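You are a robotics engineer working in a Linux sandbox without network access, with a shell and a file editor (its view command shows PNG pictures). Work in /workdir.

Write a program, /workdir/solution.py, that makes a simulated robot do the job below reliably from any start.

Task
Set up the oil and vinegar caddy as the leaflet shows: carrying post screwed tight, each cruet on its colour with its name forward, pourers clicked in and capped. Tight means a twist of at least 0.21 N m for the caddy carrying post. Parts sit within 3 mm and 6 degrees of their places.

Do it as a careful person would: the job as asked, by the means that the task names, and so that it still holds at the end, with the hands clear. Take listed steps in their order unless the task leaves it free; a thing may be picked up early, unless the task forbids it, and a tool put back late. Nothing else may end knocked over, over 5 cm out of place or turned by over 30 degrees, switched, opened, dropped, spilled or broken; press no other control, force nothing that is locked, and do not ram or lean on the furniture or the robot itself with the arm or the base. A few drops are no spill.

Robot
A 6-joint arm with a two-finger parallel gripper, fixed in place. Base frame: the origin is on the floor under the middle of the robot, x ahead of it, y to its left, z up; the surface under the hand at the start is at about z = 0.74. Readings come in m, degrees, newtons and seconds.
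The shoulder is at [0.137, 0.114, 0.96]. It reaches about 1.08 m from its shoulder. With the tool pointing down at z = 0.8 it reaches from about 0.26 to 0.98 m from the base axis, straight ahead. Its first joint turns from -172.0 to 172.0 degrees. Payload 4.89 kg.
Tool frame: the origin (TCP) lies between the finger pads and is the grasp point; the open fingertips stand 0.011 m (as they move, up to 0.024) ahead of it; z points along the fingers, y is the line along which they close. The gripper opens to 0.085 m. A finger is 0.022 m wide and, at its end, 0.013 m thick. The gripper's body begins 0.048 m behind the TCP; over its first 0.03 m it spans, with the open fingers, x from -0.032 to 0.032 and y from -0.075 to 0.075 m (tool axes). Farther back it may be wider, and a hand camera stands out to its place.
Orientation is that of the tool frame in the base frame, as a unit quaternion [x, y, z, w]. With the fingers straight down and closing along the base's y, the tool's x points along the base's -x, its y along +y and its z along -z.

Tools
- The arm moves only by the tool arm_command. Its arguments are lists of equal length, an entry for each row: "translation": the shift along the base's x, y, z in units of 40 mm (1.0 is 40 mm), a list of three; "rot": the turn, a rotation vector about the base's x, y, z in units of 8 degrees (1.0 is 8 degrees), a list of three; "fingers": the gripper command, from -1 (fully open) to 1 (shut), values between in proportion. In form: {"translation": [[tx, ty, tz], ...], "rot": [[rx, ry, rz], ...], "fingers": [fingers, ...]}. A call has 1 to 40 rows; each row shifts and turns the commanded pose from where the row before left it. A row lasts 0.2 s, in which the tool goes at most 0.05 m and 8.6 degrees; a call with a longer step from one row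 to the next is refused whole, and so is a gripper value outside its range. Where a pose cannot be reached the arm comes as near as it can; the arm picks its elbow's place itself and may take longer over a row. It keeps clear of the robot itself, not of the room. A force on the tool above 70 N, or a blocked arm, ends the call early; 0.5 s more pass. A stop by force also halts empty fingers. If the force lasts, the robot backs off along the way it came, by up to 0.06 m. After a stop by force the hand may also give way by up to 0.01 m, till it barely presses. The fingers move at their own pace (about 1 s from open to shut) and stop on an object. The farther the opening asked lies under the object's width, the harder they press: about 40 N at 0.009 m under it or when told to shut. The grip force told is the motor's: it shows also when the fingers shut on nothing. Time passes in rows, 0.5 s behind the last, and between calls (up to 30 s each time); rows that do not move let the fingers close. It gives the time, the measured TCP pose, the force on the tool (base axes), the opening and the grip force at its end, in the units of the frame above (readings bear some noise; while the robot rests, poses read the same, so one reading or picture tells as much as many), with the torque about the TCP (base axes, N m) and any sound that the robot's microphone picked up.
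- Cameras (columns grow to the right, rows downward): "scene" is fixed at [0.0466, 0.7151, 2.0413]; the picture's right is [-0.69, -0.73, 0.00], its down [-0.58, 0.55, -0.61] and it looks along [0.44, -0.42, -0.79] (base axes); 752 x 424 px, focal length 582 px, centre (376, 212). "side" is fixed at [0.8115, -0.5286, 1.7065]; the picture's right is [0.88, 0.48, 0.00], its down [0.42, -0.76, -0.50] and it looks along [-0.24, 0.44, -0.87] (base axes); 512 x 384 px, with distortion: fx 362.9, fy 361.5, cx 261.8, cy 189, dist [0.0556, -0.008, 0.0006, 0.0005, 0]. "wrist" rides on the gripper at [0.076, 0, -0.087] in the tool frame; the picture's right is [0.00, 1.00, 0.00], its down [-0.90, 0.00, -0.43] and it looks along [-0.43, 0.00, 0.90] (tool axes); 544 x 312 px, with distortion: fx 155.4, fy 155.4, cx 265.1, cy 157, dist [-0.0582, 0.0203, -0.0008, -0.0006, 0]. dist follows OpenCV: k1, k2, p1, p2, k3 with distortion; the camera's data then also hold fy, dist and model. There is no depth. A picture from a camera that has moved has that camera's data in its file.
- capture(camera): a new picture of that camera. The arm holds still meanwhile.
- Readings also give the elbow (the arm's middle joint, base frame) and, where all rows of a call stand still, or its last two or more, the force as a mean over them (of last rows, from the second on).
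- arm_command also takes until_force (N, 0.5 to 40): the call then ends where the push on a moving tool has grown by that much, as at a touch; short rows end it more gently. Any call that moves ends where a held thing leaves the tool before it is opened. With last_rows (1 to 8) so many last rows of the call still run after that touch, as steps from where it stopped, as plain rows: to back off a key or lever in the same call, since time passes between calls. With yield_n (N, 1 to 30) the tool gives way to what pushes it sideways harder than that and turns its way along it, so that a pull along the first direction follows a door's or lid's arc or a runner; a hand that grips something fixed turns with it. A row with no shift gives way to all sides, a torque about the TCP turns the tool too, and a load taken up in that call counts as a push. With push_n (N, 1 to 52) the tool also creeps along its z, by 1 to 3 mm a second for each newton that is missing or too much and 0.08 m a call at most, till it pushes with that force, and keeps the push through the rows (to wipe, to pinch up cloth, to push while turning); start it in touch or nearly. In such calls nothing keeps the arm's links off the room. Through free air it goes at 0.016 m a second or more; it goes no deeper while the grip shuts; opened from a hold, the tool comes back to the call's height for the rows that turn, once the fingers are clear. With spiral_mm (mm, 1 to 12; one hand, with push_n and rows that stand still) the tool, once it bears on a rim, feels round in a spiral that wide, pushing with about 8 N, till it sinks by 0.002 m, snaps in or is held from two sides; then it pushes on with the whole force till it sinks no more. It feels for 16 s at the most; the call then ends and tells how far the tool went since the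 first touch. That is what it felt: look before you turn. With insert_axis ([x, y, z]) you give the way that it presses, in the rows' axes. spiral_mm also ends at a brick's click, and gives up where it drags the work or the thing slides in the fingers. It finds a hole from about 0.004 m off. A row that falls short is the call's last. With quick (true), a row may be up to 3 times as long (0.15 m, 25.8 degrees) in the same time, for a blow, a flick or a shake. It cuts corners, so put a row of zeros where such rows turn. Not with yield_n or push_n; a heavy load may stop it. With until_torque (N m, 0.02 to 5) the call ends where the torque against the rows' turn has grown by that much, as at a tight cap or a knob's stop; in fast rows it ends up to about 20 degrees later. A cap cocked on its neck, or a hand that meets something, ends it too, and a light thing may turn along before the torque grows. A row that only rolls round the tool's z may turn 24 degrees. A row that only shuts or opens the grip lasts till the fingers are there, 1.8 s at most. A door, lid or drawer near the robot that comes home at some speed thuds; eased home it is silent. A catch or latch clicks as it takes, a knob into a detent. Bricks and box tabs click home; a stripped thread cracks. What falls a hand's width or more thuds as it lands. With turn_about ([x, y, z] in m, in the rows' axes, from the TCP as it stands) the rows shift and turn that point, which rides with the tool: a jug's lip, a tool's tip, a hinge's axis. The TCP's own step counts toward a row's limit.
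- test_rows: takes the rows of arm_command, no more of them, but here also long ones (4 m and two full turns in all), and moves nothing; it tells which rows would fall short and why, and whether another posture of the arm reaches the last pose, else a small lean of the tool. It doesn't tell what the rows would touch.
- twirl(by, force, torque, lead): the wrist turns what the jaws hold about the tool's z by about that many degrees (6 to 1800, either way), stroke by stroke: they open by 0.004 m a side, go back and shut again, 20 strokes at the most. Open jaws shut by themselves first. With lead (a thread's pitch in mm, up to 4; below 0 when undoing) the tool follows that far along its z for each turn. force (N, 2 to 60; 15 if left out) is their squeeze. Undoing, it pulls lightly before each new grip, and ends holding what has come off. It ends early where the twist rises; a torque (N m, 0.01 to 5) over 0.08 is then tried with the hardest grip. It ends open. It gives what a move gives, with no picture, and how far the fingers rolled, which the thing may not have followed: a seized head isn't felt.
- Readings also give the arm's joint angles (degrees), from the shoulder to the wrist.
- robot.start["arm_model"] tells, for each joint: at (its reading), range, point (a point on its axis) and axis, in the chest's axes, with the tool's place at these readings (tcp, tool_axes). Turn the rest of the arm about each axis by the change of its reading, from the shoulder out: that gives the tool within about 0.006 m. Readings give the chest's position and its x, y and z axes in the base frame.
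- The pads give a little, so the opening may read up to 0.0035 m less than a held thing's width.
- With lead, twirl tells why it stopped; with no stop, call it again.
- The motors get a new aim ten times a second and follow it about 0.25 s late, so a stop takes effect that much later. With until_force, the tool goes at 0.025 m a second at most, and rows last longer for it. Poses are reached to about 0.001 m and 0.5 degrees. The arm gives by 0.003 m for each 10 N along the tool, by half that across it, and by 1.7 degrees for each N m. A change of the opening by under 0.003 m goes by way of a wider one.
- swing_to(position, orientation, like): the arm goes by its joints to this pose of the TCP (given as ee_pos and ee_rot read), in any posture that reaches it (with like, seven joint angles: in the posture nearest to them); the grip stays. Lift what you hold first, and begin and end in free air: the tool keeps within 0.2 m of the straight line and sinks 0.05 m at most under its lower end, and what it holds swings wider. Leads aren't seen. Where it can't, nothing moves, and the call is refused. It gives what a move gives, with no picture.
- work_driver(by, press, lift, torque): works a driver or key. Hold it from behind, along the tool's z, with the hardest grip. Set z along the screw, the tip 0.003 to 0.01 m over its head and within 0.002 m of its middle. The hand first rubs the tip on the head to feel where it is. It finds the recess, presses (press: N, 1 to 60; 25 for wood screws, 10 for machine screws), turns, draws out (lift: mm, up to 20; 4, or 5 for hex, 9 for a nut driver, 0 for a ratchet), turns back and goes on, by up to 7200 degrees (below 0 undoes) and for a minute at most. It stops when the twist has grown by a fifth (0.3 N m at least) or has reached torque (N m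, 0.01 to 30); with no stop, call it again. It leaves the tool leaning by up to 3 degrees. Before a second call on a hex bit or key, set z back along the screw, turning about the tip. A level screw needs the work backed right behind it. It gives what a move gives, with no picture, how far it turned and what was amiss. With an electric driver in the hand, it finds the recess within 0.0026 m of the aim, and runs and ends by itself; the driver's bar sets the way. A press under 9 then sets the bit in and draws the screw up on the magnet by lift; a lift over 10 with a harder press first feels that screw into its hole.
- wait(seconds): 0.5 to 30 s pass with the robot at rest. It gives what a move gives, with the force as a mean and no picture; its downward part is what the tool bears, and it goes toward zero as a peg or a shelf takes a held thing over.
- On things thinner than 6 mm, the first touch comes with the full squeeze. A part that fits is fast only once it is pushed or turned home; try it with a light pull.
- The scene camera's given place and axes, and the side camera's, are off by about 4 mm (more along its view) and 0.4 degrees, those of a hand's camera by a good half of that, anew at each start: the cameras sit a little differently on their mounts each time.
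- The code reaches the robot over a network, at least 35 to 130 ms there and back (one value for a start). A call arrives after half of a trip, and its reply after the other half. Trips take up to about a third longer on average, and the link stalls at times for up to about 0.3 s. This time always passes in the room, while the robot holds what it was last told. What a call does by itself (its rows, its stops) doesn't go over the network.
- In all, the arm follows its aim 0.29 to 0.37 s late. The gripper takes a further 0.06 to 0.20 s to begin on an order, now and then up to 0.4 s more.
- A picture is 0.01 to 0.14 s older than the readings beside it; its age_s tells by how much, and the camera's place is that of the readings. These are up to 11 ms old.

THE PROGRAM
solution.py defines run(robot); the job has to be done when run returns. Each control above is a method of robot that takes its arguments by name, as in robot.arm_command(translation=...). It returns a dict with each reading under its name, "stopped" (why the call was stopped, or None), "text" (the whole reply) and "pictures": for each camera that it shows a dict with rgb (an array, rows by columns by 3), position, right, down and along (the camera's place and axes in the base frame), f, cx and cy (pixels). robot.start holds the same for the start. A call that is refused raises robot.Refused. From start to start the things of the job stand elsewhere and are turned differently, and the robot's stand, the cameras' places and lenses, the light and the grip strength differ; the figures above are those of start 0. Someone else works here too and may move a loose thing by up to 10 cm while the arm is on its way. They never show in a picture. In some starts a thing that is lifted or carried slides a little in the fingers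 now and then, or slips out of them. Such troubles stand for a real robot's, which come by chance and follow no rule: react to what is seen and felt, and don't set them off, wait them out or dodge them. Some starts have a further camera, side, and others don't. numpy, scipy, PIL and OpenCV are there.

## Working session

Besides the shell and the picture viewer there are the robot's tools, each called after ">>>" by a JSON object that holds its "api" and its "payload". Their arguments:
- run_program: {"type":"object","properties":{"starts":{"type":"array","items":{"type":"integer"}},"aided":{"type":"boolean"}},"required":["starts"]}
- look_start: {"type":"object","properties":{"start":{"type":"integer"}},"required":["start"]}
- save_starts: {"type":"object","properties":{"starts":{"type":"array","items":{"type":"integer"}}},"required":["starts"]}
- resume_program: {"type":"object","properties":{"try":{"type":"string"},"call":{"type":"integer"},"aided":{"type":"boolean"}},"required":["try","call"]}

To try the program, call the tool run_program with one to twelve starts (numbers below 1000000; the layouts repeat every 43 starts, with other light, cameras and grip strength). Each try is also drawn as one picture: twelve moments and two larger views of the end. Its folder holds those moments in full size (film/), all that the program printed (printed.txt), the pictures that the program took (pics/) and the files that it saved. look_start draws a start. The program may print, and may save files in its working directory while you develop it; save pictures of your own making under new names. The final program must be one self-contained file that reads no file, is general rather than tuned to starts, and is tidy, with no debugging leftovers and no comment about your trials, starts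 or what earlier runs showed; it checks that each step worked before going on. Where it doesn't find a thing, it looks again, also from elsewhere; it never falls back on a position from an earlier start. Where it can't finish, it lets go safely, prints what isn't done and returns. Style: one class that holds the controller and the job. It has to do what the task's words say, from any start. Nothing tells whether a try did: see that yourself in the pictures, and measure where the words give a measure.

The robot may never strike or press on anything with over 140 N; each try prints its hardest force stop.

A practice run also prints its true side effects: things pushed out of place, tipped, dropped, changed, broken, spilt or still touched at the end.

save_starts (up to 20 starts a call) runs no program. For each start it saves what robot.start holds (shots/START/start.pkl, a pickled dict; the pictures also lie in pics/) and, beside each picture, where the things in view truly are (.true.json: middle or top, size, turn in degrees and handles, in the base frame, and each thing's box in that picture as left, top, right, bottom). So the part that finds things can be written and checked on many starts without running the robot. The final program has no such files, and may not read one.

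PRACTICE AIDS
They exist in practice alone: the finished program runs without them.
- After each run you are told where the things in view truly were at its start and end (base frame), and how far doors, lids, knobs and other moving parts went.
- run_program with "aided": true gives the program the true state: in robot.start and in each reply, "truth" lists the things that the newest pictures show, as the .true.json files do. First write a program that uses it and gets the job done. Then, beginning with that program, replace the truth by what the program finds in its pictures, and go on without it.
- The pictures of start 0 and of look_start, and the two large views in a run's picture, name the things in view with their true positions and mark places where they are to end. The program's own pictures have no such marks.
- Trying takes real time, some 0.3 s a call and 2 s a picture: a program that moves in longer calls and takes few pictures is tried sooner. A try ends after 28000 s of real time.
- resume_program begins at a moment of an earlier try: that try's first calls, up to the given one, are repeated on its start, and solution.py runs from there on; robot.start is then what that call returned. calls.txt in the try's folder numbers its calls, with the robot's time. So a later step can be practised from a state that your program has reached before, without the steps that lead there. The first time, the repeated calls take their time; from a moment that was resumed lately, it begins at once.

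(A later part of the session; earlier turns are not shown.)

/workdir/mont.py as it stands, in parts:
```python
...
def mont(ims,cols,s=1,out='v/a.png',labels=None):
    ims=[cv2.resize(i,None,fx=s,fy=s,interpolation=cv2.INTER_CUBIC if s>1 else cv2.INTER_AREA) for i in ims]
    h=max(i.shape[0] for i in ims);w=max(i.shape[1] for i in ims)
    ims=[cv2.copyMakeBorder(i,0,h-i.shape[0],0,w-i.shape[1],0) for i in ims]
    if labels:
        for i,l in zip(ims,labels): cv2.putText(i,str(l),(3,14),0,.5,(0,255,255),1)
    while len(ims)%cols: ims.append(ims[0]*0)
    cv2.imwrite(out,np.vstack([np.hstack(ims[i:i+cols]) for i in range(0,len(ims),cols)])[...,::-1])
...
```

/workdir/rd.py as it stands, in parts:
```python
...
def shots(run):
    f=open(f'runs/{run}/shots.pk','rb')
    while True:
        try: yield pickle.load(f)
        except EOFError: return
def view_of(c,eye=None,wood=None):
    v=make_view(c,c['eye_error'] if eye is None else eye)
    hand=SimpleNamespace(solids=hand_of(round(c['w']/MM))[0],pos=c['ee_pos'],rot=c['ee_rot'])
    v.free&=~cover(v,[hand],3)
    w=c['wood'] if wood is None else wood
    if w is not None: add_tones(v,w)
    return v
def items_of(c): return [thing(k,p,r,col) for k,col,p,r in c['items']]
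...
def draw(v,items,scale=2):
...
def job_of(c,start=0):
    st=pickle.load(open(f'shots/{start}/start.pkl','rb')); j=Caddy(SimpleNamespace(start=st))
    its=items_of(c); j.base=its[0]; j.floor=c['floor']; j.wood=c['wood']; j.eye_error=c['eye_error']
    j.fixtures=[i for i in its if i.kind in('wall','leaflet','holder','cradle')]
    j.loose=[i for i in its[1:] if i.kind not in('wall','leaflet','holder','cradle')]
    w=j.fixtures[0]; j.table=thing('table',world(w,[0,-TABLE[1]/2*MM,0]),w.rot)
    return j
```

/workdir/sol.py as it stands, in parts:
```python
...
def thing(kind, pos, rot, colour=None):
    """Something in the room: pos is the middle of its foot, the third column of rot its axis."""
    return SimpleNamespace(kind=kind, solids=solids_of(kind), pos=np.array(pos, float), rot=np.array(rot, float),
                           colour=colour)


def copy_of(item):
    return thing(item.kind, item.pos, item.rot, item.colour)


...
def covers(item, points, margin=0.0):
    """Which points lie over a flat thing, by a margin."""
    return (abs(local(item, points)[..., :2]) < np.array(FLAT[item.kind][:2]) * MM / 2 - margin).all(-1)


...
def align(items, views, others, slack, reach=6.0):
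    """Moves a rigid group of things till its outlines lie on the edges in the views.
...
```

```bash
cd /workdir; cat src/d_see.py; echo ==========; cat dev.py; cat rd.py
```

```text
    # ---- Finding things ----

    def caddy(self):
        return [self.base] + self.mounted if self.base else []

    def room(self, *left_out):
        """Everything known to stand about, but for the things named and the one in the hand."""
        return without(self.caddy() + self.loose + self.fixtures + self.cradles, self.held, *left_out)

    def wanted(self):
        """The round parts that aren't on the caddy yet, as (kind, colour)."""
        return [(kind, colour if kind == "cruet" else None) for kind, colour, at in STEPS
                if kind in ROUND and not self.fitted(kind, at)]

    def ground_under(self, point, kind):
        """The height at which a part stands at a point: on the table, the base or the holder, or in its holes."""
        for item in self.room():
            if item.kind in ("base", "holder") and covers(item, point, 0.002):
                hole = np.linalg.norm(local(item, point)[:2] / MM - HOLDER_HOLES, axis=1).min()
                sunk = (item.kind, kind) == ("holder", "pourer") and hole < 14
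                return self.floor + (FLAT[item.kind][2] - sunk * FITS["pourer"][0]) * MM
        return self.floor

    def find_base(self, views, centre, radius, step):
        """The base where the four coloured discs show, or None."""
        grid = plan_grid(np.r_[centre[:2], self.floor + FLAT["base"][2] * MM], radius, step)
        tones = [paint_tones(red - 0.05, yellow - 0.03) for red, yellow, _ in (log_colour(v.rgb) for v in views)]
        layers = [(np.max([mosaic([view], grid, [np.uint8(tone[colour] * 255)])[0]
                           for view, tone in zip(views, tones)], axis=0),
                   lambda x, y, at=at: contrast(np.hypot(x - at, y) < 24, np.hypot(x - at, y) < 32))
                  for colour, at in DISCS.items()]
        score, place, yaw = best_match(grid, layers, range(0, 360, 5))
        return thing("base", [*place[:2], self.floor], turn(UP, yaw)) if score > 1.7 else None

    def learn_wood(self, views):
        """The table top's colour, from a strip round the base."""
        strip = np.concatenate([between(ring, *subdivide(ring, 5 * MM))
                                for ring in (rectangle(-200, 200, -60, 60, 0), rectangle(-230, 230, -75, 75, 0))])
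        pixels = [(view, project(view, world(self.base, strip))) for view in views]
        red, yellow, light = log_colour(np.concatenate([sample(view.rgb, at)[sample(view.free, at) > 0.5]
                                                        for view, at in pixels]))
        hue = red - 0.42 * yellow
        wood = (light > np.percentile(light, 35)) & (yellow > 0.1)
        wood &= abs(hue - np.median(hue[wood])) < 0.03
        wood &= yellow >= np.percentile(yellow[wood], 65)
        self.wood = np.array([np.median(channel[wood]) for channel in (red, yellow, light)])

    def find_table(self, views):
        """The table top round the base, with its y axis pointing away from the robot, and the wall behind it."""
        grid = plan_grid(self.base.pos, 0.85, 0.01)
        wood, _ = mosaic(views, grid, [view.tones["table"] for view in views])
        length, depth = TABLE
        ahead = heading(self.base.rot[:, 1] * np.sign(self.base.rot[:, 1] @ self.base.pos))

        def weights(x, y):
            return contrast((abs(x) < length / 2) & (abs(y) < depth / 2), (abs(x) < length / 2 + 40) & (abs(y) < depth / 2 + 40))

        _, place, yaw = best_match(grid, [(wood, weights)], ahead - 90 + np.arange(-40, 41, 2), 0.72)
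        self.table = thing("table", place, turn(UP, yaw))
        align([self.table], views, [], [0.01, 0.01, 0, 0, 0, 0.03])
        return thing("wall", world(self.table, [0, depth / 2 * MM, 0]), self.table.rot)

    def find_flat(self, kind, views, others):
        """The leaflet, the holder or the loose rail, or None."""
        if kind == "leaflet":
            height, tone, yaws = 0, "table", heading(self.table.rot[:, 0]) + np.arange(-24, 25, 3)
        else:
            height, tone = (CRADLE_HEIGHT * MM, "brown") if kind == "rail" else (0, "white")
            yaws = heading(self.table.rot[:, 0]) + np.arange(-90, 90, 4)

        def weights(x, y):
            if kind == "leaflet":
                return -contrast((abs(x) < LEAFLET[0]) & (y > 0) & (y < 60), (abs(x) < LEAFLET[0] + 20) & (abs(y - 15) < 45))
            length, width, _ = FLAT[kind]
            inside = (abs(x) < length / 2) & (abs(y) < width / 2)
            for at in DISCS.values() if kind == "rail" else ():
                inside &= np.hypot(x - at, y) > HOLE_RADIUS
            return contrast(inside, (abs(x) < length / 2 + 15) & (abs(y) < width / 2 + 15))

        top = self.floor + height + (FLAT[kind][2] * MM if kind in FLAT else 0)
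        grid = plan_grid(np.r_[self.table.pos[:2], top], TABLE[0] * MM / 2 + 0.03, 5 * MM)
        masks = [view.free & ~cover(view, others, 1) for view in views]
        image, seen = mosaic(views, grid, [view.tones[tone] for view in views], masks)
        inside = covers(self.table, grid, 0.005)
        image = (image - 0.5) * np.minimum(seen, 1) * inside if kind == "leaflet" else image * inside
        score, place, yaw = best_match(grid, [(image, weights)], yaws)
        poses = {"leaflet": [(0, 0)], "holder": [(0, 0), (0, 180)], "rail": [(CRADLE_HEIGHT, 0), (0, 0)]}[kind]
        items = [thing(kind, [*place[:2], self.floor + lift * MM], turn(UP, yaw + half)) for lift, half in poses]
        for item in items:
            item.support, _ = align([item], views, others, [0.01, 0.01, 0, 0, 0, 0.05])
            item.likeness = score
        return max(items, key=lambda item: item.support) if score > 0.3 else None

    def find_flats(self, views):
        """Notes afresh where the table, the wall, the loose rail, the leaflet and the holder are."""
        self.fixtures, self.loose = [self.find_table(views)], []
        for kind in ("leaflet", "holder") if self.fitted("rail", 0) else ("rail", "leaflet", "holder"):
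            item = self.find_flat(kind, views, self.room(self.fixtures[0], *self.cradles))
            (self.loose if kind == "rail" else self.fixtures).extend(filter(None, [item]))

    def ground_mask(self, view, others):
        """The pixels that show the table top or what lies on it, less the other things there."""
        rows, columns = view.free.shape
        across, down = np.meshgrid(np.arange(0.5, columns, 2), np.arange(0.5, rows, 2))
        rays = np.dstack([across, down, np.ones_like(down)]) @ np.linalg.inv(view.lens).T @ view.axes
        ground = view.eye + rays * ((self.floor - view.eye[2]) / np.minimum(rays[..., 2:], -1e-6))
        mask = cv2.resize(np.uint8(covers(self.table, ground, 0.004)), (columns, rows), interpolation=cv2.INTER_NEAREST)
        return mask & view.free & ~cover(view, others, 1)

    def masks_for(self, kind, views, others):
        """For each view, the pixels that may show a loose part of this kind among these other things."""
        for view, item in product(views, [item for item in others if item.kind in FLAT]):
            discount(view, item)
        screens = [item for item in others if item.kind in ROUND or item.kind == "leaflet"]
        if kind == "cruet":
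            return [view.free & ~cover(view, screens + [self.base]) for view in views]
        screens.append(thing("studs", self.base.pos, self.base.rot))
        if kind == "post":
            return [view.free & ~cover(view, screens, 1) for view in views]
        return [self.ground_mask(view, screens) for view in views]

    def seeds(self, views, masks, grid, tones, heights, blur):
        """Places where the views agree that something of these tones is there, the surest first."""
        images = [np.max([view.tones[tone] for tone in tones], axis=0) for view in views]
        layers = []
        for height in heights:
            share, seen = mosaic(views, grid + height * MM * UP, images, masks)
            layers.append(cv2.GaussianBlur(np.float32(share * seen / (seen + 0.3)), (0, 0), blur))
        best = np.max(layers, axis=0) * covers(self.table, grid)
        peaks = (best > 0.3) & (best == cv2.dilate(best, np.ones((2 * round(1.5 * blur) + 3,) * 2)))
        points = (grid + np.take(heights, np.argmax(layers, axis=0))[..., None] * MM * UP)[peaks]
        return points[np.argsort(-best[peaks])]

    def refine(self, part, views, others):
        """Fits a round part's outline to the views; a standing part keeps its height."""
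        slack = [0.004, 0.004, 0, 0, 0, 0] if is_standing(part) else [0.004, 0.004, 0.002, 0.08, 0.08, 0.15]
        part.support, _ = align([part], views, others, slack, 5)

    def explain(self, views, masks, others, seed, kinds, colour=None):
        """The part that best explains what the nearest views show at a seed point, or None."""
        showing = [(view, mask) for view, mask in zip(views, masks)
                   if sample(view.free, project(view, seed[None]))[0] > 0.5]
        showing.sort(key=lambda pair: np.linalg.norm(pair[0].eye - seed))
        if not showing:
            return None
        views, masks = zip(*showing[:6])
        parts = [part for kind in kinds
                 for ground, lying in {(self.floor, True), (self.floor, False), (self.ground_under(seed, kind), False)}
                 for part in likely_poses(views, masks, kind, colour, seed, ground, lying)]
        bar = max([0.15] + [part.likeness - 0.35 for part in parts])
        parts = [part for part in parts if part.likeness > bar]
        for part in parts:
            ground = self.ground_under(part.pos, part.kind)
            if is_standing(part) and part.pos[2] < ground + 0.008:
                part.pos[2] = ground
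            self.refine(part, views, others)
            part.likeness = likeness(views, masks, part.kind, colour, part.pos[None], part.rot[None])[0]
            part.merit = part.likeness + part.support + 0.1 * is_standing(part)
        return max((part for part in parts if part.likeness > 0.15 and part.merit > 0.75),
                   key=lambda part: part.merit, default=None)

    def find_parts(self, views, centre, radius, known, wanted):
        """Looks for the wanted round parts, a list of (kind, colour), round a place; the large ones first."""
        grid = plan_grid(np.r_[centre[:2], self.floor], radius, 3 * MM)
        found = []
        for kind, colour in sorted(item for item in wanted if item[0] in ("cruet", "post")):
            masks = self.masks_for(kind, views, known + found)
            if kind == "cruet":
                seeds = self.seeds(views, masks, grid, [colour], [22, 50], 3)[:2]
            else:
                ground = self.masks_for("pillar", views, known + found)
                seeds = self.seeds(views, ground, grid, ["dark"], [8, 16, 24, 32, 44], 1)[:10]
            parts = [self.explain(views, masks, known + found, seed, [kind], colour) for seed in seeds]
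            found += sorted(filter(None, parts), key=lambda part: -part.merit)[:1]
        masks = self.masks_for("pillar", views, known + found)
        left = [kind for kind, _ in wanted if kind in SMALL]
        seeds = self.seeds(views, masks, grid, ["grey"], [10, 20, 30], 1)[:3 * len(left) + 6] if left else []
        offers = [(seed, self.explain(views, masks, known + found, seed, sorted(set(left)))) for seed in seeds]
        while left and (offers := [offer for offer in offers if offer[1]]):
            offers.sort(key=lambda offer: -offer[1].merit)
            part = offers[0][1]
            if part.kind in left:
                left.remove(part.kind)
                found.append(part)
                masks = [mask & ~cover(view, [part]) for view, mask in zip(views, masks)]
            for index, (seed, other) in enumerate(offers):
                if left and (other.kind not in left or np.linalg.norm(middle_of(other) - middle_of(part)) < 0.035):
                    offers[index] = seed, self.explain(views, masks, known + found, seed, sorted(set(left)))
        return found

    def get_bearings(self):
        """Finds the base and the table, and measures how the hand's camera sits on its mount."""
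        views = [make_view(picture) for name, picture in self.robot.start["pictures"].items() if name != "wrist"]
        self.glide(np.r_[self.pos[:2], max(self.pos[2], self.floor + 0.33)])
        for bearing in (0, -35, 35, -70, 70, None):
            self.base = self.find_base(views, [0.45, 0], 0.66, 0.006) if views else None
            if self.base:
                break
            if bearing is None:
                raise RuntimeError("the base is nowhere to be seen")
            self.travel(turn(UP, bearing) @ [0.48, 0, self.floor + 0.36], pointing(bearing, 15))
            views = [self.snap(), make_view(self.robot.capture(camera="scene")["pictures"]["scene"])]
        ahead = self.base.rot[:, 1] * np.sign(self.base.rot[:, 1] @ self.base.pos)
        yaw, views = heading(ahead), []
        for aside, tilt in ((-0.28, 20), (0, 20), (0, 0), (0.28, 20)):
            rot = pointing(yaw, tilt)
            self.travel(self.base.pos + aside * np.cross(UP, ahead) - 0.02 * ahead + 0.32 * UP, rot)
            views.append(self.snap())
        self.base = self.find_base(views, self.base.pos, 0.3, 0.004) or self.base
        self.learn_wood(views)
        for view in views:
            add_tones(view, self.wood)
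        self.find_flats(views)
        ends = world(self.base, np.array([[DISCS["green"], 0, 22], [DISCS["red"], 0, 22]]) * MM)
        for aside, back, height, turned in ((-0.03, 0.03, 0.25, 0), (0, 0.16, 0.21, 0), (0.1, 0, 0.25, 75),
                                            (0, -0.06, 0.25, 150), (-0.1, 0, 0.25, -75)):
            eye = self.base.pos - aside * np.cross(UP, ahead) - back * ahead + height * UP
            views.append(self.look(ends, eye, yaw + turned, 20))
        align([self.base], views, [], [0.01, 0.01, 0, 0, 0, 0.05], 10)
        slack = [0.005, 0.005, 0.003, 0, 0, 0.02] + [0.003] * 3 + [0.005] * 3
        (_, coarse), (support, fine) = [align([self.base], views, [], slack, reach) for reach in (7, 4)]
        if support < 0.4:
            raise RuntimeError("the base doesn't fit its pictures")
        self.eye_error, self.floor = coarse + fine, self.base.pos[2]

    def survey(self, shift=0.0):
        """Looks over the whole table and notes afresh where everything stands."""
        self.opening, self.survey_views = OPEN, []
        views, yaw = self.survey_views, heading(self.table.rot[:, 1])
        for row, (middle, back, height) in enumerate(((-0.21, 0.02, 0.27), (-0.02, 0.07, 0.27), (0.17, 0.14, 0.26))):
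            for along in (np.linspace(-0.5, 0.5, 7) + shift)[::1 if row % 2 else -1]:
                strip = world(self.table, [[along, middle - 0.09, 0], [along, middle + 0.09, 0]])
                views.append(self.look(strip, world(self.table, [along, middle - back, height]), yaw, 20))
        self.fit_caddy(views, True)
        self.find_flats(views)
        self.cradles = self.cradles or [thing("cradle", rail.pos - CRADLE_HEIGHT * MM * UP, rail.rot)
                                        for rail in self.loose if rail.pos[2] > self.floor + 0.007]
        self.loose += self.find_parts(views, self.table.pos, TABLE[0] * MM / 2 + 0.02, self.room(), self.wanted())

    def move_caddy(self, base):
        """Notes that the base, with all that is on it, stands at another pose."""
        rot = turn(UP, heading(base.rot[:, 0]) - heading(self.base.rot[:, 0]))
        for item in self.caddy()[::-1]:
            item.pos, item.rot = base.pos + rot @ (item.pos - self.base.pos), rot @ item.rot

    def fit_caddy(self, views, search):
        """Fits the base and all that is on it to the views. Returns whether it was found."""
        others = without(self.loose, self.held) + ([self.carried()] if self.held else [])
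        caddy = [copy_of(item) for item in self.caddy()]
        if align(caddy, views, others, [0.002, 0.002, 0, 0, 0, 0.01])[0] > 0.45:
            frame = [item for item in caddy if item.kind in ("base", "pillar", "post")]
            align(frame, views, without(caddy, *frame) + others, [0.001, 0.001, 0, 0, 0, 0.005], 3)
            self.move_caddy(caddy[0])
            return True
        found = search and self.find_base(views, self.base.pos, 0.3, 0.004)
        if not found:
            return False
        self.move_caddy(found)
        align(self.caddy(), views, others, [0.006, 0.006, 0, 0, 0, 0.05], 10)
        return self.fit_caddy(views, False)
==========


# ======== development hooks (not part of the final program) ========
import pickle as _pk, time as _tm, traceback as _tb
_log=open('log.txt','w'); _shots=open('shots.pk','wb'); _n=[0,0]; _truth={}
np.set_printoptions(precision=1,suppress=True,linewidth=250)
def _P(*a): print(f'[{_n[0]}|{_n[1]}]',*a,file=_log,flush=True)
class _Rb:
    def __init__(s,r): s.r=r; s.start=r.start; s.Refused=r.Refused
    def __getattr__(s,k):
        def f(**kw):
            rep=getattr(s.r,k)(**kw); _n[0]+=1
            if k=='capture':
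                c=dict(rep['pictures'][kw['camera']]); j=s.job
                c.update(truth=rep.get('truth'),ee_pos=j.seen_pos,ee_rot=j.seen_rot,w=j.reply['gripper_width'],eye_error=j.eye_error,wood=j.wood,floor=j.floor,call=_n[0],subject=_truth.get('subject'),
                         items=[(i.kind,i.colour,i.pos.copy(),i.rot.copy()) for i in j.room()],held=j.held and (j.held.kind,j.held.colour,j.in_hand.pos,j.in_hand.rot),who=[x.name for x in _tb.extract_stack() if x.name in vars(Caddy)])
                _pk.dump(c,_shots); _shots.flush(); _n[1]+=1
                if rep.get('truth') is not None:
                    _truth['now']=rep['truth']
                    if j.held: _P('   held',_err(j.carried()))
            else:
                ex=[l for l in rep['text'].split('\n') if l.split(':')[0] not in('time','ee_pos','ee_rot','force','wrist_torque','gripper_width','finger_force','joint angles','elbow','chest position','chest axes',"joints allow a turn about the tool's z of",'truth','mean force','stops so far')]
                opt={a:b for a,b in kw.items() if a not in('translation','rot','fingers')}
                if ex or (opt and k!='wait' and opt!={'until_force':6}): _P('     .',k if k!='arm_command' else '',opt,np.array(rep['ee_pos'])*1e3,'F',rep['force'],'w',rep['gripper_width'],' | '.join(l.split('; the commanded')[0] for l in ex).replace('the force on the tool changed by as much as was asked','touch').replace('the tool went since the first touch','went').replace('stopped in row 3: it sank and bears again, or is held from two sides','sank')[:300])
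            return rep
        return f
def _err(p):
    T=[t for t in _truth.get('now',[]) if t['name'].split()[-1]==p.kind and (p.kind!='cruet' or p.colour in t['name'])]
    m=middle_of(p)+(p.kind=='rail')*.0035*UP+(p.kind=='base')*.036*UP; s=f"{p.kind}{'-'+p.colour if p.colour else ''}@{m*1e3} t{np.degrees(np.arccos(min(p.rot[2,2],1))):.0f} L{getattr(p,'likeness',0):.2f} S{getattr(p,'support',0):.2f}"
    if T:
        t=min(T,key=lambda t:np.linalg.norm(t['centre']-m)); s+=f" err{(m-t['centre'])*1e3} t{t['tilt']}"
        if p.kind in('cruet','rail','base'): s+=f" dyaw {wrap(heading(p.rot[:,0])-t['yaw']):.1f}"
    return s
def _odd(p):
    T=[t for t in _truth.get('now',[]) if t['name'].split()[-1]==p.kind]
    m=middle_of(p)+(p.kind=='base')*.036*UP+(p.kind=='rail')*.0035*UP
    return not T or not is_standing(p) or min(np.linalg.norm(t['centre']-m) for t in T)>.0025
def _wrap(name,after):
    f=getattr(Caddy,name)
    def g(s,*a,**k):
        if name in('inspect','check_seat','true_up','pick'): _truth['subject']=(a[0].kind,a[0].colour,a[0].pos.copy(),a[0].rot.copy(),_n[1])
        try: r=f(s,*a,**k)
        except Exception as e:
            if name=='check_seat' and hasattr(s,'seen'): _P('   seen',_err(s.seen))
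            if not getattr(e,'_s',0): _P('!!',name,repr(e),'' if type(e) is RuntimeError else _tb.format_exc(),_tb.extract_tb(e.__traceback__)[-1].name); e._s=1
            raise
        m=after(s,a,r)
        if m is not None: _P(name,m)
        return r
    setattr(Caddy,name,g)
def _sv(s,a,r):
    _truth['now']=s.robot.r.capture(camera='scene').get('truth') or []; _n[0]+=1
    return f'{len(s.loose)} loose, fixtures {[i.kind for i in s.fixtures]} cpu {_tm.process_time():.0f}\n    '+'\n    '.join(e for p in [s.base]+s.loose for e in [_err(p)] if _odd(p))
_wrap('get_bearings',lambda s,a,r:f'eye {s.eye_error[:3]*1e3} {np.degrees(s.eye_error[3:])*10} floor {s.floor:.4f} wood {s.wood*100} {[i.kind for i in s.fixtures]}')
_wrap('survey',_sv)
_wrap('inspect',lambda s,a,r:_err(a[0]))
_wrap('pick',lambda s,a,r:f"{a[0].kind} gap {a[1].gap*1e3:.0f} tilt {np.degrees(np.arccos(min(1,-a[1].rot[2,2]))):.0f} w {s.in_hand.width*1e3:.1f} F {s.reply['finger_force']} inhand {s.in_hand.pos*1e3}")
_wrap('put_down',lambda s,a,r:f'{a[0].kind} {a[0].pos*1e3}')
_wrap('find_name',lambda s,a,r:None if r and any(a[0].colour==i.colour for i in s.mounted) else f'{r} '+_err(a[0]))
_wrap('set_in',lambda s,a,r:f'{a} hover {s.hover[0]:.2f} {s.hover[1]} click {s.clicked} fast {s.mounted[-1].fast} '+_err(s.base))
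_wrap('check_seat',lambda s,a,r:f'off {(s.seen.pos-s.seat_of(a[0].kind,a[0].colour,a[0].at).pos)*1e3} '+_err(s.seen))
_wrap('make_fast',lambda s,a,r:f'{a[0].kind} click {s.clicked}')
_wrap('holds_on',lambda s,a,r:f'{r}')
_wrap('last_look',lambda s,a,r:f"{a} t {s.reply['time']}")
_wrap('true_up',lambda s,a,r:f'{s.name_error} '+_err(a[0]))
_wrap('mount',lambda s,a,r:f"{a} t {s.reply['time']} cpu {_tm.process_time():.0f}")
_wrap('turn_in_place',lambda s,a,r:f'{s.name_error}')
_wrap('reseat',lambda s,a,r:f'{(s.carried().pos-a[0])*1e3}')
_wrap('recover',lambda s,a,r:None)
_wrap('make_room',lambda s,a,r:'')
_wrap('roll_clear',lambda s,a,r:_err(a[0]))
_wrap('stand_aside',lambda s,a,r:f'{a[0].kind} {r}')
_DROP=[]
_send=Caddy.send
def _send2(s,P,R,**o):
    names=[x.name for x in _tb.extract_stack()]
    if s.held and s.held.kind in _DROP and 'travel' in names and 'set_in' in names:
        _DROP.remove(s.held.kind); rng=np.random.default_rng(int(s.reply['time']*10)); k=int(len(P)*rng.uniform(.05,.8))
        _send(s,P[:k+1],R[:k+1]); h=s.held; _P('DROP',_err(s.carried())); s.held=None; s.set_fingers(s.in_hand.width+.01); s.stay(4); s.set_fingers(0.); s.held=h
        raise RuntimeError('test drop')
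    return _send(s,P,R,**o)
Caddy.send=_send2
def run(robot):
    rb=_Rb(robot); job=Caddy(rb); rb.job=job
    try: job.work()
    except Exception as e: _P('FATAL',_tb.format_exc()); print('FATAL',repr(e))
    T=robot.capture(camera='scene').get('truth')
    if T:
        b=[t for t in T if 'base' in t['name']][0]; c=np.array(b['centre'][:2]); rot=turn(UP,b['yaw'])
        on=[np.array(t['centre'][:2]) for t in T if t['name'].split()[-1] in('pillar','post') and t['centre'][2]>.78]
        pil=sorted([p for p in on if np.linalg.norm(p-c)>.1],key=lambda p:(p-c)@rot[:2,0])
        if len(pil)==2:
            c=np.mean([c]+on,0); y=heading(pil[1]-pil[0]); rot=turn(UP,y)
            _P('END',*[f"{col} {(np.r_[t['centre'][:2]-c,0]@rot)[:2]*1e3-[DISCS[col],0]} {wrap(t['yaw']-y):.1f}" for col in DISCS for t in T if col in t['name']])
    _P('end cpu',_tm.process_time())
import pickle,numpy as np,sol
from sol import *
np.set_printoptions(precision=2,suppress=True,linewidth=220)
def shots(run):
    f=open(f'runs/{run}/shots.pk','rb')
    while True:
        try: yield pickle.load(f)
        except EOFError: return
def view_of(c,eye=None,wood=None):
    v=make_view(c,c['eye_error'] if eye is None else eye)
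    hand=SimpleNamespace(solids=hand_of(round(c['w']/MM))[0],pos=c['ee_pos'],rot=c['ee_rot'])
    v.free&=~cover(v,[hand],3)
    w=c['wood'] if wood is None else wood
    if w is not None: add_tones(v,w)
    return v
def items_of(c): return [thing(k,p,r,col) for k,col,p,r in c['items']]
def truth_of(c,name): return [t for t in c['truth'] or [] if name in t['name']]
def draw(v,items,scale=2):
    im=cv2.resize(v.rgb,None,fx=scale,fy=scale,interpolation=cv2.INTER_CUBIC)
    for it in items:
        if it.kind in('wall','cradle'): continue
        p,_=outline(v,it)
        if len(p):
            for u in project(v,p):
                if abs(u).max()<2000: cv2.circle(im,tuple(np.int32((u+.5)*scale-.5)),0,(0,255,0) if it.kind in ROUND else (255,0,255),-1)
    return im
def unwrap(v,cr):
    a=np.radians(np.arange(180,360,1)+.5); h=np.arange(90,30,-.5)
    P=np.dstack(np.broadcast_arrays(21.7*np.cos(a)[None],21.7*np.sin(a)[None],h[:,None]))*MM
    return np.uint8(sample(v.rgb,project(v,world(cr,P))))
def job_of(c,start=0):
    st=pickle.load(open(f'shots/{start}/start.pkl','rb')); j=Caddy(SimpleNamespace(start=st))
    its=items_of(c); j.base=its[0]; j.floor=c['floor']; j.wood=c['wood']; j.eye_error=c['eye_error']
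    j.fixtures=[i for i in its if i.kind in('wall','leaflet','holder','cradle')]
    j.loose=[i for i in its[1:] if i.kind not in('wall','leaflet','holder','cradle')]
    w=j.fixtures[0]; j.table=thing('table',world(w,[0,-TABLE[1]/2*MM,0]),w.rot)
    return j
```

```bash
cd /workdir; cat mont.py; cat > t52.py <<'EOF'
from rd import *
from mont import mont
import sys
ims=[]
for run in ('024_start10','024_start12','024_start2'):
    for c in shots(run):
        if c['who'][-2:]==['set_in','snap']:
            v=view_of(c); j=job_of(c)
            its=items_of(c); cad=[i for i in its if i.kind=='base' or (i.kind=='pillar' and covers(its[0],i.pos,0.002))]
            h=c['held']; held=thing(h[0],c['ee_pos']+c['ee_rot']@h[2],c['ee_rot']@h[3],h[1])
            s=align([copy_of(i) for i in cad],[v],[held],[0.002,0.002,0,0,0,0.01])[0]
            print(run,h[0],s)
            if h[0]=='rail' or len(ims)==0: ims.append(draw(v,cad+[held],1))
mont(ims,2,1.5)
EOF
python t52.py
```

```text
import sys,cv2,numpy as np
def mont(ims,cols,s=1,out='v/a.png',labels=None):
    ims=[cv2.resize(i,None,fx=s,fy=s,interpolation=cv2.INTER_CUBIC if s>1 else cv2.INTER_AREA) for i in ims]
    h=max(i.shape[0] for i in ims);w=max(i.shape[1] for i in ims)
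    ims=[cv2.copyMakeBorder(i,0,h-i.shape[0],0,w-i.shape[1],0) for i in ims]
    if labels:
        for i,l in zip(ims,labels): cv2.putText(i,str(l),(3,14),0,.5,(0,255,255),1)
    while len(ims)%cols: ims.append(ims[0]*0)
    cv2.imwrite(out,np.vstack([np.hstack(ims[i:i+cols]) for i in range(0,len(ims),cols)])[...,::-1])
if __name__=='__main__':
    cols=int(sys.argv[1]);s=float(sys.argv[2]);box=sys.argv[3]
    ims=[cv2.imread(f)[...,::-1].copy() for f in sys.argv[4:]]
    if box!='-':
        x0,y0,x1,y1=map(int,box.split(','));ims=[i[y0:y1,x0:x1] for i in ims]
    mont(ims,cols,s,labels=[f.split('/')[-1][:-4] for f in sys.argv[4:]])
024_start10 pillar 0.8297872340425532
024_start10 pillar 0.8296943231441049
024_start10 rail 0.0
024_start12 pillar 0.8913043478260869
024_start12 pillar 0.8755020080321285
024_start12 pillar 0.8864864864864865
024_start12 rail 0.0
024_start2 pillar 0.7843137254901961
024_start2 pillar 0.9215686274509803
024_start2 rail 0.0
```

```bash
cd /workdir; cat src/b_vision.py
```

```text
def make_view(picture, eye_error=np.zeros(6)):
    """A picture freed of distortion, with its camera."""
    lens = np.array([[picture["f"], 0, picture["cx"]], [0, picture.get("fy", picture["f"]), picture["cy"]],
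                     [0, 0, 1]])
    rows, columns = picture["rgb"].shape[:2]
    across, down = cv2.initUndistortRectifyMap(lens, np.array(picture.get("dist", np.zeros(5)), float), None,
                                               lens, (columns, rows), cv2.CV_32FC1)
    free = (across > 1) & (across < columns - 2) & (down > 1) & (down < rows - 2)
    free[[0, -1]] = free[:, [0, -1]] = False
    axes = Rotation.from_matrix([picture["right"], picture["down"], picture["along"]]).as_matrix()
    view = SimpleNamespace(rgb=cv2.remap(np.ascontiguousarray(picture["rgb"]), across, down, cv2.INTER_CUBIC),
                           lens=lens, free=free.astype(np.uint8), axes=axes, eye=np.array(picture["position"], float))
    remount(view, eye_error)
    return view


def remount(view, error):
    """Shifts and turns a view's camera by an error given in the camera's own axes."""
    view.eye = view.eye + error[:3] @ view.axes
    view.axes = Rotation.from_rotvec(error[3:]).as_matrix().T @ view.axes


def project(view, points):
    rays = (points - view.eye) @ (view.lens @ view.axes).T
    return np.where(rays[..., 2:] > 0.01, rays[..., :2] / np.maximum(rays[..., 2:], 0.01), -1e4)


def sample(image, pixels):
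    grid = np.ascontiguousarray(pixels, np.float32).reshape(-1, pixels.shape[-2], 2)
    values = cv2.remap(image, grid, None, cv2.INTER_LINEAR)
    return values.reshape(pixels.shape[:-1] + image.shape[2:]).astype(np.float32)


def cover(view, items, grow=0):
    """The mask of the pixels that these things take up."""
    mask = np.zeros_like(view.free)
    for item in items:
        for body in item.solids:
            corners = world(item, body.corners)
            pixels = project(view, corners)
            if pixels.min() == -1e4:
                pixels = project(view, skin(SimpleNamespace(corners=corners), 0.02))
                pixels = pixels[pixels[:, 0] > -1e4]
            if len(pixels) > 2:
                cv2.fillConvexPoly(mask, cv2.convexHull(np.int32(np.round(pixels * 4))), 1, shift=2)
    return cv2.dilate(mask, np.ones((2 * grow + 1,) * 2, np.uint8))


def log_colour(rgb):
    """log red/green, log green/blue and log brightness."""
    logs = np.log(rgb.astype(np.float32) + 6)
    return logs[..., 0] - logs[..., 1], logs[..., 1] - logs[..., 2], logs[..., 1]


def paint_tones(red, yellow):
    tones = {}
    for name, (a, b) in PAINTS.items():
        strength = (red * a + yellow * b) / (a * a + b * b)
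        aside = abs(red * b - yellow * a) / (a * a + b * b)
        tones[name] = ramp(strength, 0.4, 0.6) * ramp(aside / np.maximum(strength, 0.1), 0.5, 0.3)
    return tones


def add_tones(view, wood):
    """Says for each pixel how well it fits each tone. Colours count against the table top nearby."""
    red, yellow, light = (channel - level for channel, level in zip(log_colour(view.rgb), map(float, wood)))
    hue = red - 0.42 * yellow
    table = ramp(abs(hue), 0.06, 0.035) * ramp(abs(yellow), 0.2, 0.15) * ramp(light, -1.1, -0.8)
    sure = cv2.erode(np.float32(cv2.blur(table, (3, 3)) > 0.6) * view.free, np.ones((3, 3)))
    sums = cv2.resize(np.dstack([(red + yellow) * sure, light * sure, sure]), None, fx=0.25, fy=0.25,
                      interpolation=cv2.INTER_AREA)
    sums = cv2.GaussianBlur(sums, (0, 0), 2.5) + 0.03 * cv2.GaussianBlur(sums, (0, 0), 12)
    nearby = cv2.resize(sums[..., :2] / (sums[..., 2:] + 1e-3), view.free.shape[::-1])
    warmth, shine = red + yellow - nearby[..., 0], light - nearby[..., 1]
    tones = paint_tones(red + 0.17, yellow + 0.26)
    dark = ramp(shine, -0.3, -0.7) * ramp(warmth, 0.05, -0.1) * (1 - tones["blue"])
    pale = ramp(warmth, -0.06, -0.24) * ramp(np.hypot(red + 0.17, yellow + 0.27), 0.36, 0.24)
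    brown = ramp(hue, 0.035, 0.08) * ramp(yellow, -0.22, -0.12) * (1 - tones["red"])
    tones.update(table=table, dark=dark, steel=pale * (1 - dark), grey=np.maximum(pale, dark), brown=brown,
                 white=pale * ramp(shine - 0.5 * warmth, 0.0, 0.3))
    view.tones = {name: np.uint8(tone * 255) for name, tone in tones.items()}
    view.level = float(np.exp(wood[2] + np.median(nearby[..., 1])))


def discount(view, item):
    """Takes a flat thing's own tones out of a view: over the white holder, only what is darker counts as pale."""
    beside = 1 - cover(view, [item], 1)
    if item.kind == "holder":
        light = cv2.cvtColor(view.rgb, cv2.COLOR_RGB2GRAY)
        tones, limit = ("steel", "grey", "white"), ramp(light / (cv2.medianBlur(light, 41) + 1.0), 0.95, 0.85)
    else:
        tones, limit = ("brown",), 0.5
    for tone in tones:
        view.tones[tone] = np.minimum(view.tones[tone], np.uint8(255 * np.maximum(limit, beside)))


def plan_grid(centre, half_size, step):
    offsets = np.arange(-half_size, half_size + step / 2, step)
    xs, ys = np.meshgrid(offsets, offsets)
    return centre + np.dstack([xs, ys, np.zeros_like(xs)])


def mosaic(views, grid, images, masks=None):
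    """The mean of the views' tone images on a grid of points, and how many views see each point."""
    total = seen = 0
    for index, view in enumerate(views):
        mask = view.free if masks is None else masks[index]
        values = sample(np.dstack([images[index] * mask, mask * 255]), project(view, grid)) / 255
        total, seen = total + values[..., 0], seen + values[..., 1]
    return total / (seen + 0.05), seen


def best_match(grid, layers, yaws, radius=0.25):
    """Slides and turns weighted patches over mosaics. Returns the best score, its place and its yaw.

    A layer is a mosaic with a function that gives the weight of the points (x, y), in mm."""
    step = grid[0, 1, 0] - grid[0, 0, 0]
    offsets = plan_grid(np.zeros(3), step * round(radius / step), step) / MM
    best = (-np.inf, None, None)
    for yaw in yaws:
        x, y, _ = np.moveaxis(offsets @ turn(UP, yaw), -1, 0)
        score = sum(cv2.filter2D(np.float32(image), -1, np.float32(weights(x, y)), borderType=cv2.BORDER_CONSTANT)
                    for image, weights in layers)
        index = np.unravel_index(score.argmax(), score.shape)
        best = max(best, (score[index], grid[index], yaw), key=lambda match: match[0])
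    return best


def contrast(inside, around):
    return inside / inside.sum() - (around & ~inside) / max((around & ~inside).sum(), 1)


def outline(view, item):
    """Points on the edges that a thing shows to a camera, with the edges' normals in the picture."""
    if item.kind not in ROUND:
        points, tangents, depths = edges_of(item.kind)
        wall_shows = (np.cross(tangents, UP) * (local(item, view.eye) - points)).sum(1) > 0
        points = world(item, points - np.outer(depths * wall_shows, UP))
        along = unit(project(view, points + tangents @ item.rot.T * MM) - project(view, points))
        return points, along[:, ::-1] * [1, -1]
    hulls = []
    for body in item.solids:
        corners = world(item, body.corners)
        pixels = project(view, corners)
        if pixels.min() == -1e4:
            return np.zeros((0, 3)), np.zeros((0, 2))
        order = cv2.convexHull(np.float32(pixels), returnPoints=False)[:, 0]
        along = unit(np.roll(pixels[order], -1, axis=0) - pixels[order])
        hulls.append((corners[order], pixels[order], along[:, ::-1] * [1, -1]))
    points, normals, tones = [], [], tones_of(item.kind, is_standing(item))
    for index, (corners, pixels, outward) in enumerate(hulls):
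        if tones[index] is None:
            continue
        side, share = subdivide(pixels, 1.5)
        ring = between(corners, side, share)
        outside = project(view, ring) + 0.7 * outward[side]
        shows = np.ones(len(ring), bool)
        for other, (_, rim, facing) in enumerate(hulls):
            mirror_below = tones[other] is None and other < index
            if other != index and not mirror_below:
                shows &= (outside @ facing.T - (rim * facing).sum(1)).max(1) > 0
        points.append(ring[shows])
        normals.append(outward[side][shows])
    return np.concatenate(points), np.concatenate(normals)


def edge_profiles(view, points, normals, offsets):
    """How fast the colour changes along each normal, and which profiles lie in the free picture."""
    pixels = project(view, points)[:, None] + normals[:, None] * offsets[None, :, None]
    mix = np.float32([[0.3, 0.4, 0.3], [2.2, -2.2, 0], [0, 2.2, -2.2]]) / view.level
    colours = sample(cv2.transform(np.float32(view.rgb), mix), pixels)
    strength = np.linalg.norm(np.gradient(colours, offsets, axis=1), axis=2)
    return strength, sample(view.free, pixels).min(1) > 0.5


def align(items, views, others, slack, reach=6.0):
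    """Moves a rigid group of things till its outlines lie on the edges in the views.

    slack holds the expected errors of its shift (3), its turn (3) and, if given, the camera's
    mount (6). Returns the share of the outline that found an edge, and the mount's correction."""
    slack = np.r_[slack, np.zeros(12 - len(slack))]
    moved, support = np.zeros(12), 0.0
    for span in (reach, 4.0, 3.0):
        offsets = np.arange(-span, span + 0.1, 0.5)
        centre = middle_of(items[0])
        rows, strengths = [np.zeros((0, 12))], [np.zeros((0, len(offsets)))]
        for item in items:
            screens = obstacles([other for other in others + items if other is not item]).planes
            for view in views:
                points, normals = outline(view, item)
                if not len(points):
                    continue
                strength, usable = edge_profiles(view, points, normals, offsets)
                usable[usable] = ~hidden(screens, view.eye, points[usable])
                points, normals = points[usable], normals[usable]
                camera = view.lens @ view.axes
                across = (normals * project(view, points)).sum(1)
                push = (normals @ camera[:2] - np.outer(across, camera[2])) / ((points - view.eye) @ camera[2])[:, None]
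                rows.append(np.c_[push, np.cross(points - centre, push), -push @ view.axes.T,
                                  -np.cross(points - view.eye, push) @ view.axes.T] * slack)
                strengths.append(strength[usable])
        rows, strengths = np.concatenate(rows), np.concatenate(strengths)
        if len(rows) < 15:
            return 0.0, moved[6:] * slack[6:]
        step = np.zeros(12)
        for width in np.geomspace(span / 2, 0.9, 10):
            window = np.exp(-0.5 * ((offsets - (rows @ step)[:, None]) / width) ** 2)
            pull = strengths ** 2 * window
            weight = pull.sum(1) / (pull.sum(1) + 0.07 ** 2 * window.sum(1) + 1e-9)
            target = pull @ offsets / (pull.sum(1) + 1e-12)
            weighted = rows.T * weight / (1 + (target - rows @ step) ** 2 / width ** 2) / 2
            step = np.linalg.solve(weighted @ rows + np.eye(12), weighted @ target - moved)
        gaps = abs(offsets - (rows @ step)[:, None])
        peak = np.where(gaps < 0.8, strengths, 0).max(1)
        support = np.mean((peak > 0.05) & (peak >= 0.95 * np.where(gaps < 2, strengths, 0).max(1)))
        moved += step
        step *= slack
        rot = Rotation.from_rotvec(step[3:6]).as_matrix()
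        for item in items:
            item.pos, item.rot = centre + step[:3] + rot @ (item.pos - centre), rot @ item.rot
        for view in views:
            remount(view, step[6:])
    return support, moved[6:] * slack[6:]


def likeness(views, masks, kind, colour, feet, rots):
    """For each pose of a round part: how much of it the views show in its tones, from -1 to 1."""
    total, probes = 0.0, probes_of(kind, bool(rots[0, 2, 2] > 0.97))
    names = [colour if tone == "own" else tone for tone, _, _ in probes]
    for name, (_, points, area) in zip(names, probes):
        places = feet[:, None] + points @ rots.transpose(0, 2, 1)
        evidence = seen = 0.0
        for view, mask in zip(views, masks):
            pixels = project(view, places)
            known = sample(mask, pixels)
            fit = np.max([sample(view.tones[other], pixels) * (1 if other == name else 0.6) for other in set(names)], 0)
            evidence = evidence + known * (fit / 127.5 - 1)
            seen = seen + known
        total = total + area * (evidence / (seen + 0.3)).mean(1)
    return total / sum(area for _, _, area in probes)


def resting_poses(kind, params, floor):
    """Feet and frames for rows of (middle x, middle y, height over the floor, heading, tilt)."""
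    rots = Rotation.from_euler("yz", params[:, [4, 3]], degrees=True).as_matrix()
    heights, radii = np.reshape([(h0, r0, h1, r1) for h0, h1, r0, r1, _ in ROUND[kind]], (-1, 2)).T * MM
    axes = rots[:, :, 2]
    lowest = (np.outer(axes[:, 2], heights) - np.outer(np.hypot(axes[:, 0], axes[:, 1]), radii)).min(1)
    return np.c_[params[:, :2] - axes[:, :2] * length_of(kind) / 2, floor + params[:, 2] - lowest], rots


def likely_poses(views, masks, kind, colour, seed, floor, lying):
    """The standing pose, or a few lying ones, near a seed point in which a part fits the views best."""
    def rank(params):
        scores = likeness(views, masks, kind, colour, *resting_poses(kind, params, floor))
        scores -= 6 * np.minimum(params[:, 2], 0.01)
        return params[np.argsort(-scores)], scores.max()

    length, radius = length_of(kind), max(section[2] for section in ROUND[kind]) * MM
    if lying:
        starts = [[*(seed + shift * length * turn(UP, yaw)[:, 0])[:2], lift, yaw, 90] for yaw in range(0, 360, 15)
                  for shift in (-0.3, -0.15, 0, 0.15, 0.3) for lift in (0, max(seed[2] - floor - radius, 0.011))]
        spread = np.array([0.05 * length + 2 * MM] * 2 + [4 * MM, 9, 7])
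    else:
        starts = [[*seed[:2] + shift, 0, 0, 0] for shift in product((-radius / 2, 0, radius / 2), repeat=2)]
        spread = np.array([radius / 3, radius / 3, 3 * MM, 0, 0])
    starts, random, parts = np.array(starts), np.random.default_rng(0), []
    for _ in range(4 if lying else 1):
        starts, score = rank(starts)
        params = starts[:1]
        for scale in (1, 0.8, 0.55, 0.4, 0.25, 0.15):
            if score < 0.1 - 0.35 * scale:
                return parts
            children = np.resize(params, (40, 5)) + scale * spread * random.normal(size=(40, 5))
            children[:, 2] = np.maximum(children[:, 2], 0)
            params, score = rank(np.r_[params, children])
            params = params[:4]
        parts.append(thing(kind, *(pose[0] for pose in resting_poses(kind, params, floor)), colour))
        parts[-1].likeness = score
        for done in (starts[0], params[0]):
            starts = starts[(abs(wrap(starts[:, 3] - done[3])) > 50)
                            | (np.linalg.norm(starts[:, :2] - done[:2], axis=1) > 0.12 * length)]
    return parts


def ink_profiles(view, cruet, others):
    """How much ink each line of print shows every 2 degrees round a cruet, and how well the view sees it."""
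    angles = np.radians(np.arange(180) * 2 + 1)
    outward = np.c_[np.cos(angles), np.sin(angles), np.zeros(180)] @ cruet.rot.T
    surface = cruet.pos + outward * ROUND["cruet"][0][2] * MM
    screens = obstacles(others).planes
    colours, clear = [], np.ones(180, bool)
    for low, high in LINES + BLANKS:
        points = surface + np.linspace(low, high, 6)[:, None, None] * MM * cruet.rot[:, 2]
        pixels = project(view, points)
        colours.append(sample(view.rgb, pixels).mean(0))
        clear &= (sample(view.free, pixels).min(0) > 0.5) & ~hidden(screens, view.eye, points[3])
    rays = view.eye - (surface + 0.06 * cruet.rot[:, 2])
    facing = (unit(flat(rays)) * outward).sum(1)
    weight = clear * ramp(facing, 0.35, 0.8) * (unit(rays) * outward).sum(1) * (0.2 / np.linalg.norm(rays, axis=1)) ** 2
    lines, (above, below) = np.array(colours[:2]), colours[2:]
    blank = np.array([0.65 * above + 0.35 * below, 0.25 * above + 0.75 * below])
    paleness = [(strip.min(1) + 5) / (strip.max(1) + 5) for strip in (above, below)]
    weight = weight * ramp(abs(paleness[0] - paleness[1]), 0.45, 0.2) * ramp(np.minimum(*paleness), 0.9, 0.75)
    if cruet.colour == "yellow":
        ink = (blank - lines)[..., :2].sum(-1) / (0.22 * blank[..., :2].sum(-1) + 5)
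    else:
        ink = (lines.min(-1) - blank.min(-1)) / (1.3 * blank.max(-1) - blank.min(-1) + 5)
    shade = np.percentile(ink[:, facing > facing.max() - 0.5], 25, axis=1, keepdims=True)
    return np.clip(ink - np.minimum(shade, 0), -0.2, 1), weight


def read_name(cruet, views, others):
    """Turns a standing cruet's frame so that its name faces its -y. Returns whether the name showed well."""
    pattern = np.array([list(line.center(180, "0")) for line in NAMES[cruet.colour]], float) / 11
    turned = np.array([np.roll(pattern, 45 + shift, axis=1) for shift in range(180)])
    match, energy, inked, seen = np.zeros((4, 180))
    for view in views:
        ink, weight = ink_profiles(view, cruet, others)
        match += (turned * ink * weight).sum((1, 2))
        energy += (turned ** 2 * weight).sum((1, 2))
        inked += (ink ** 2 * weight).sum(0)
        seen += weight
    best = np.argmax(match - 0.3 * energy - 0.01 * ((turned[:, 0] > 0) @ seen))
    near = (best + np.arange(-6, 7)) % 180
    scores = np.maximum(match[near], 0) / np.sqrt(energy[near] + 1e-6)
    peak = int(np.clip(scores.argmax(), 1, 11))
    before, top, after = scores[peak - 1:peak + 2]
    shift = near[peak] + np.clip((before - after) / min(2 * (before - 2 * top + after), -1e-9), -1, 1)
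    cruet.rot = cruet.rot @ turn(UP, 2 * shift)
    share = np.mean(seen[turned[best, 0] > 0] > 0.1)
    return share > 0.7 and match[best] > 0.3 * energy[best] and top > 0.45 * np.sqrt(inked.sum())
```

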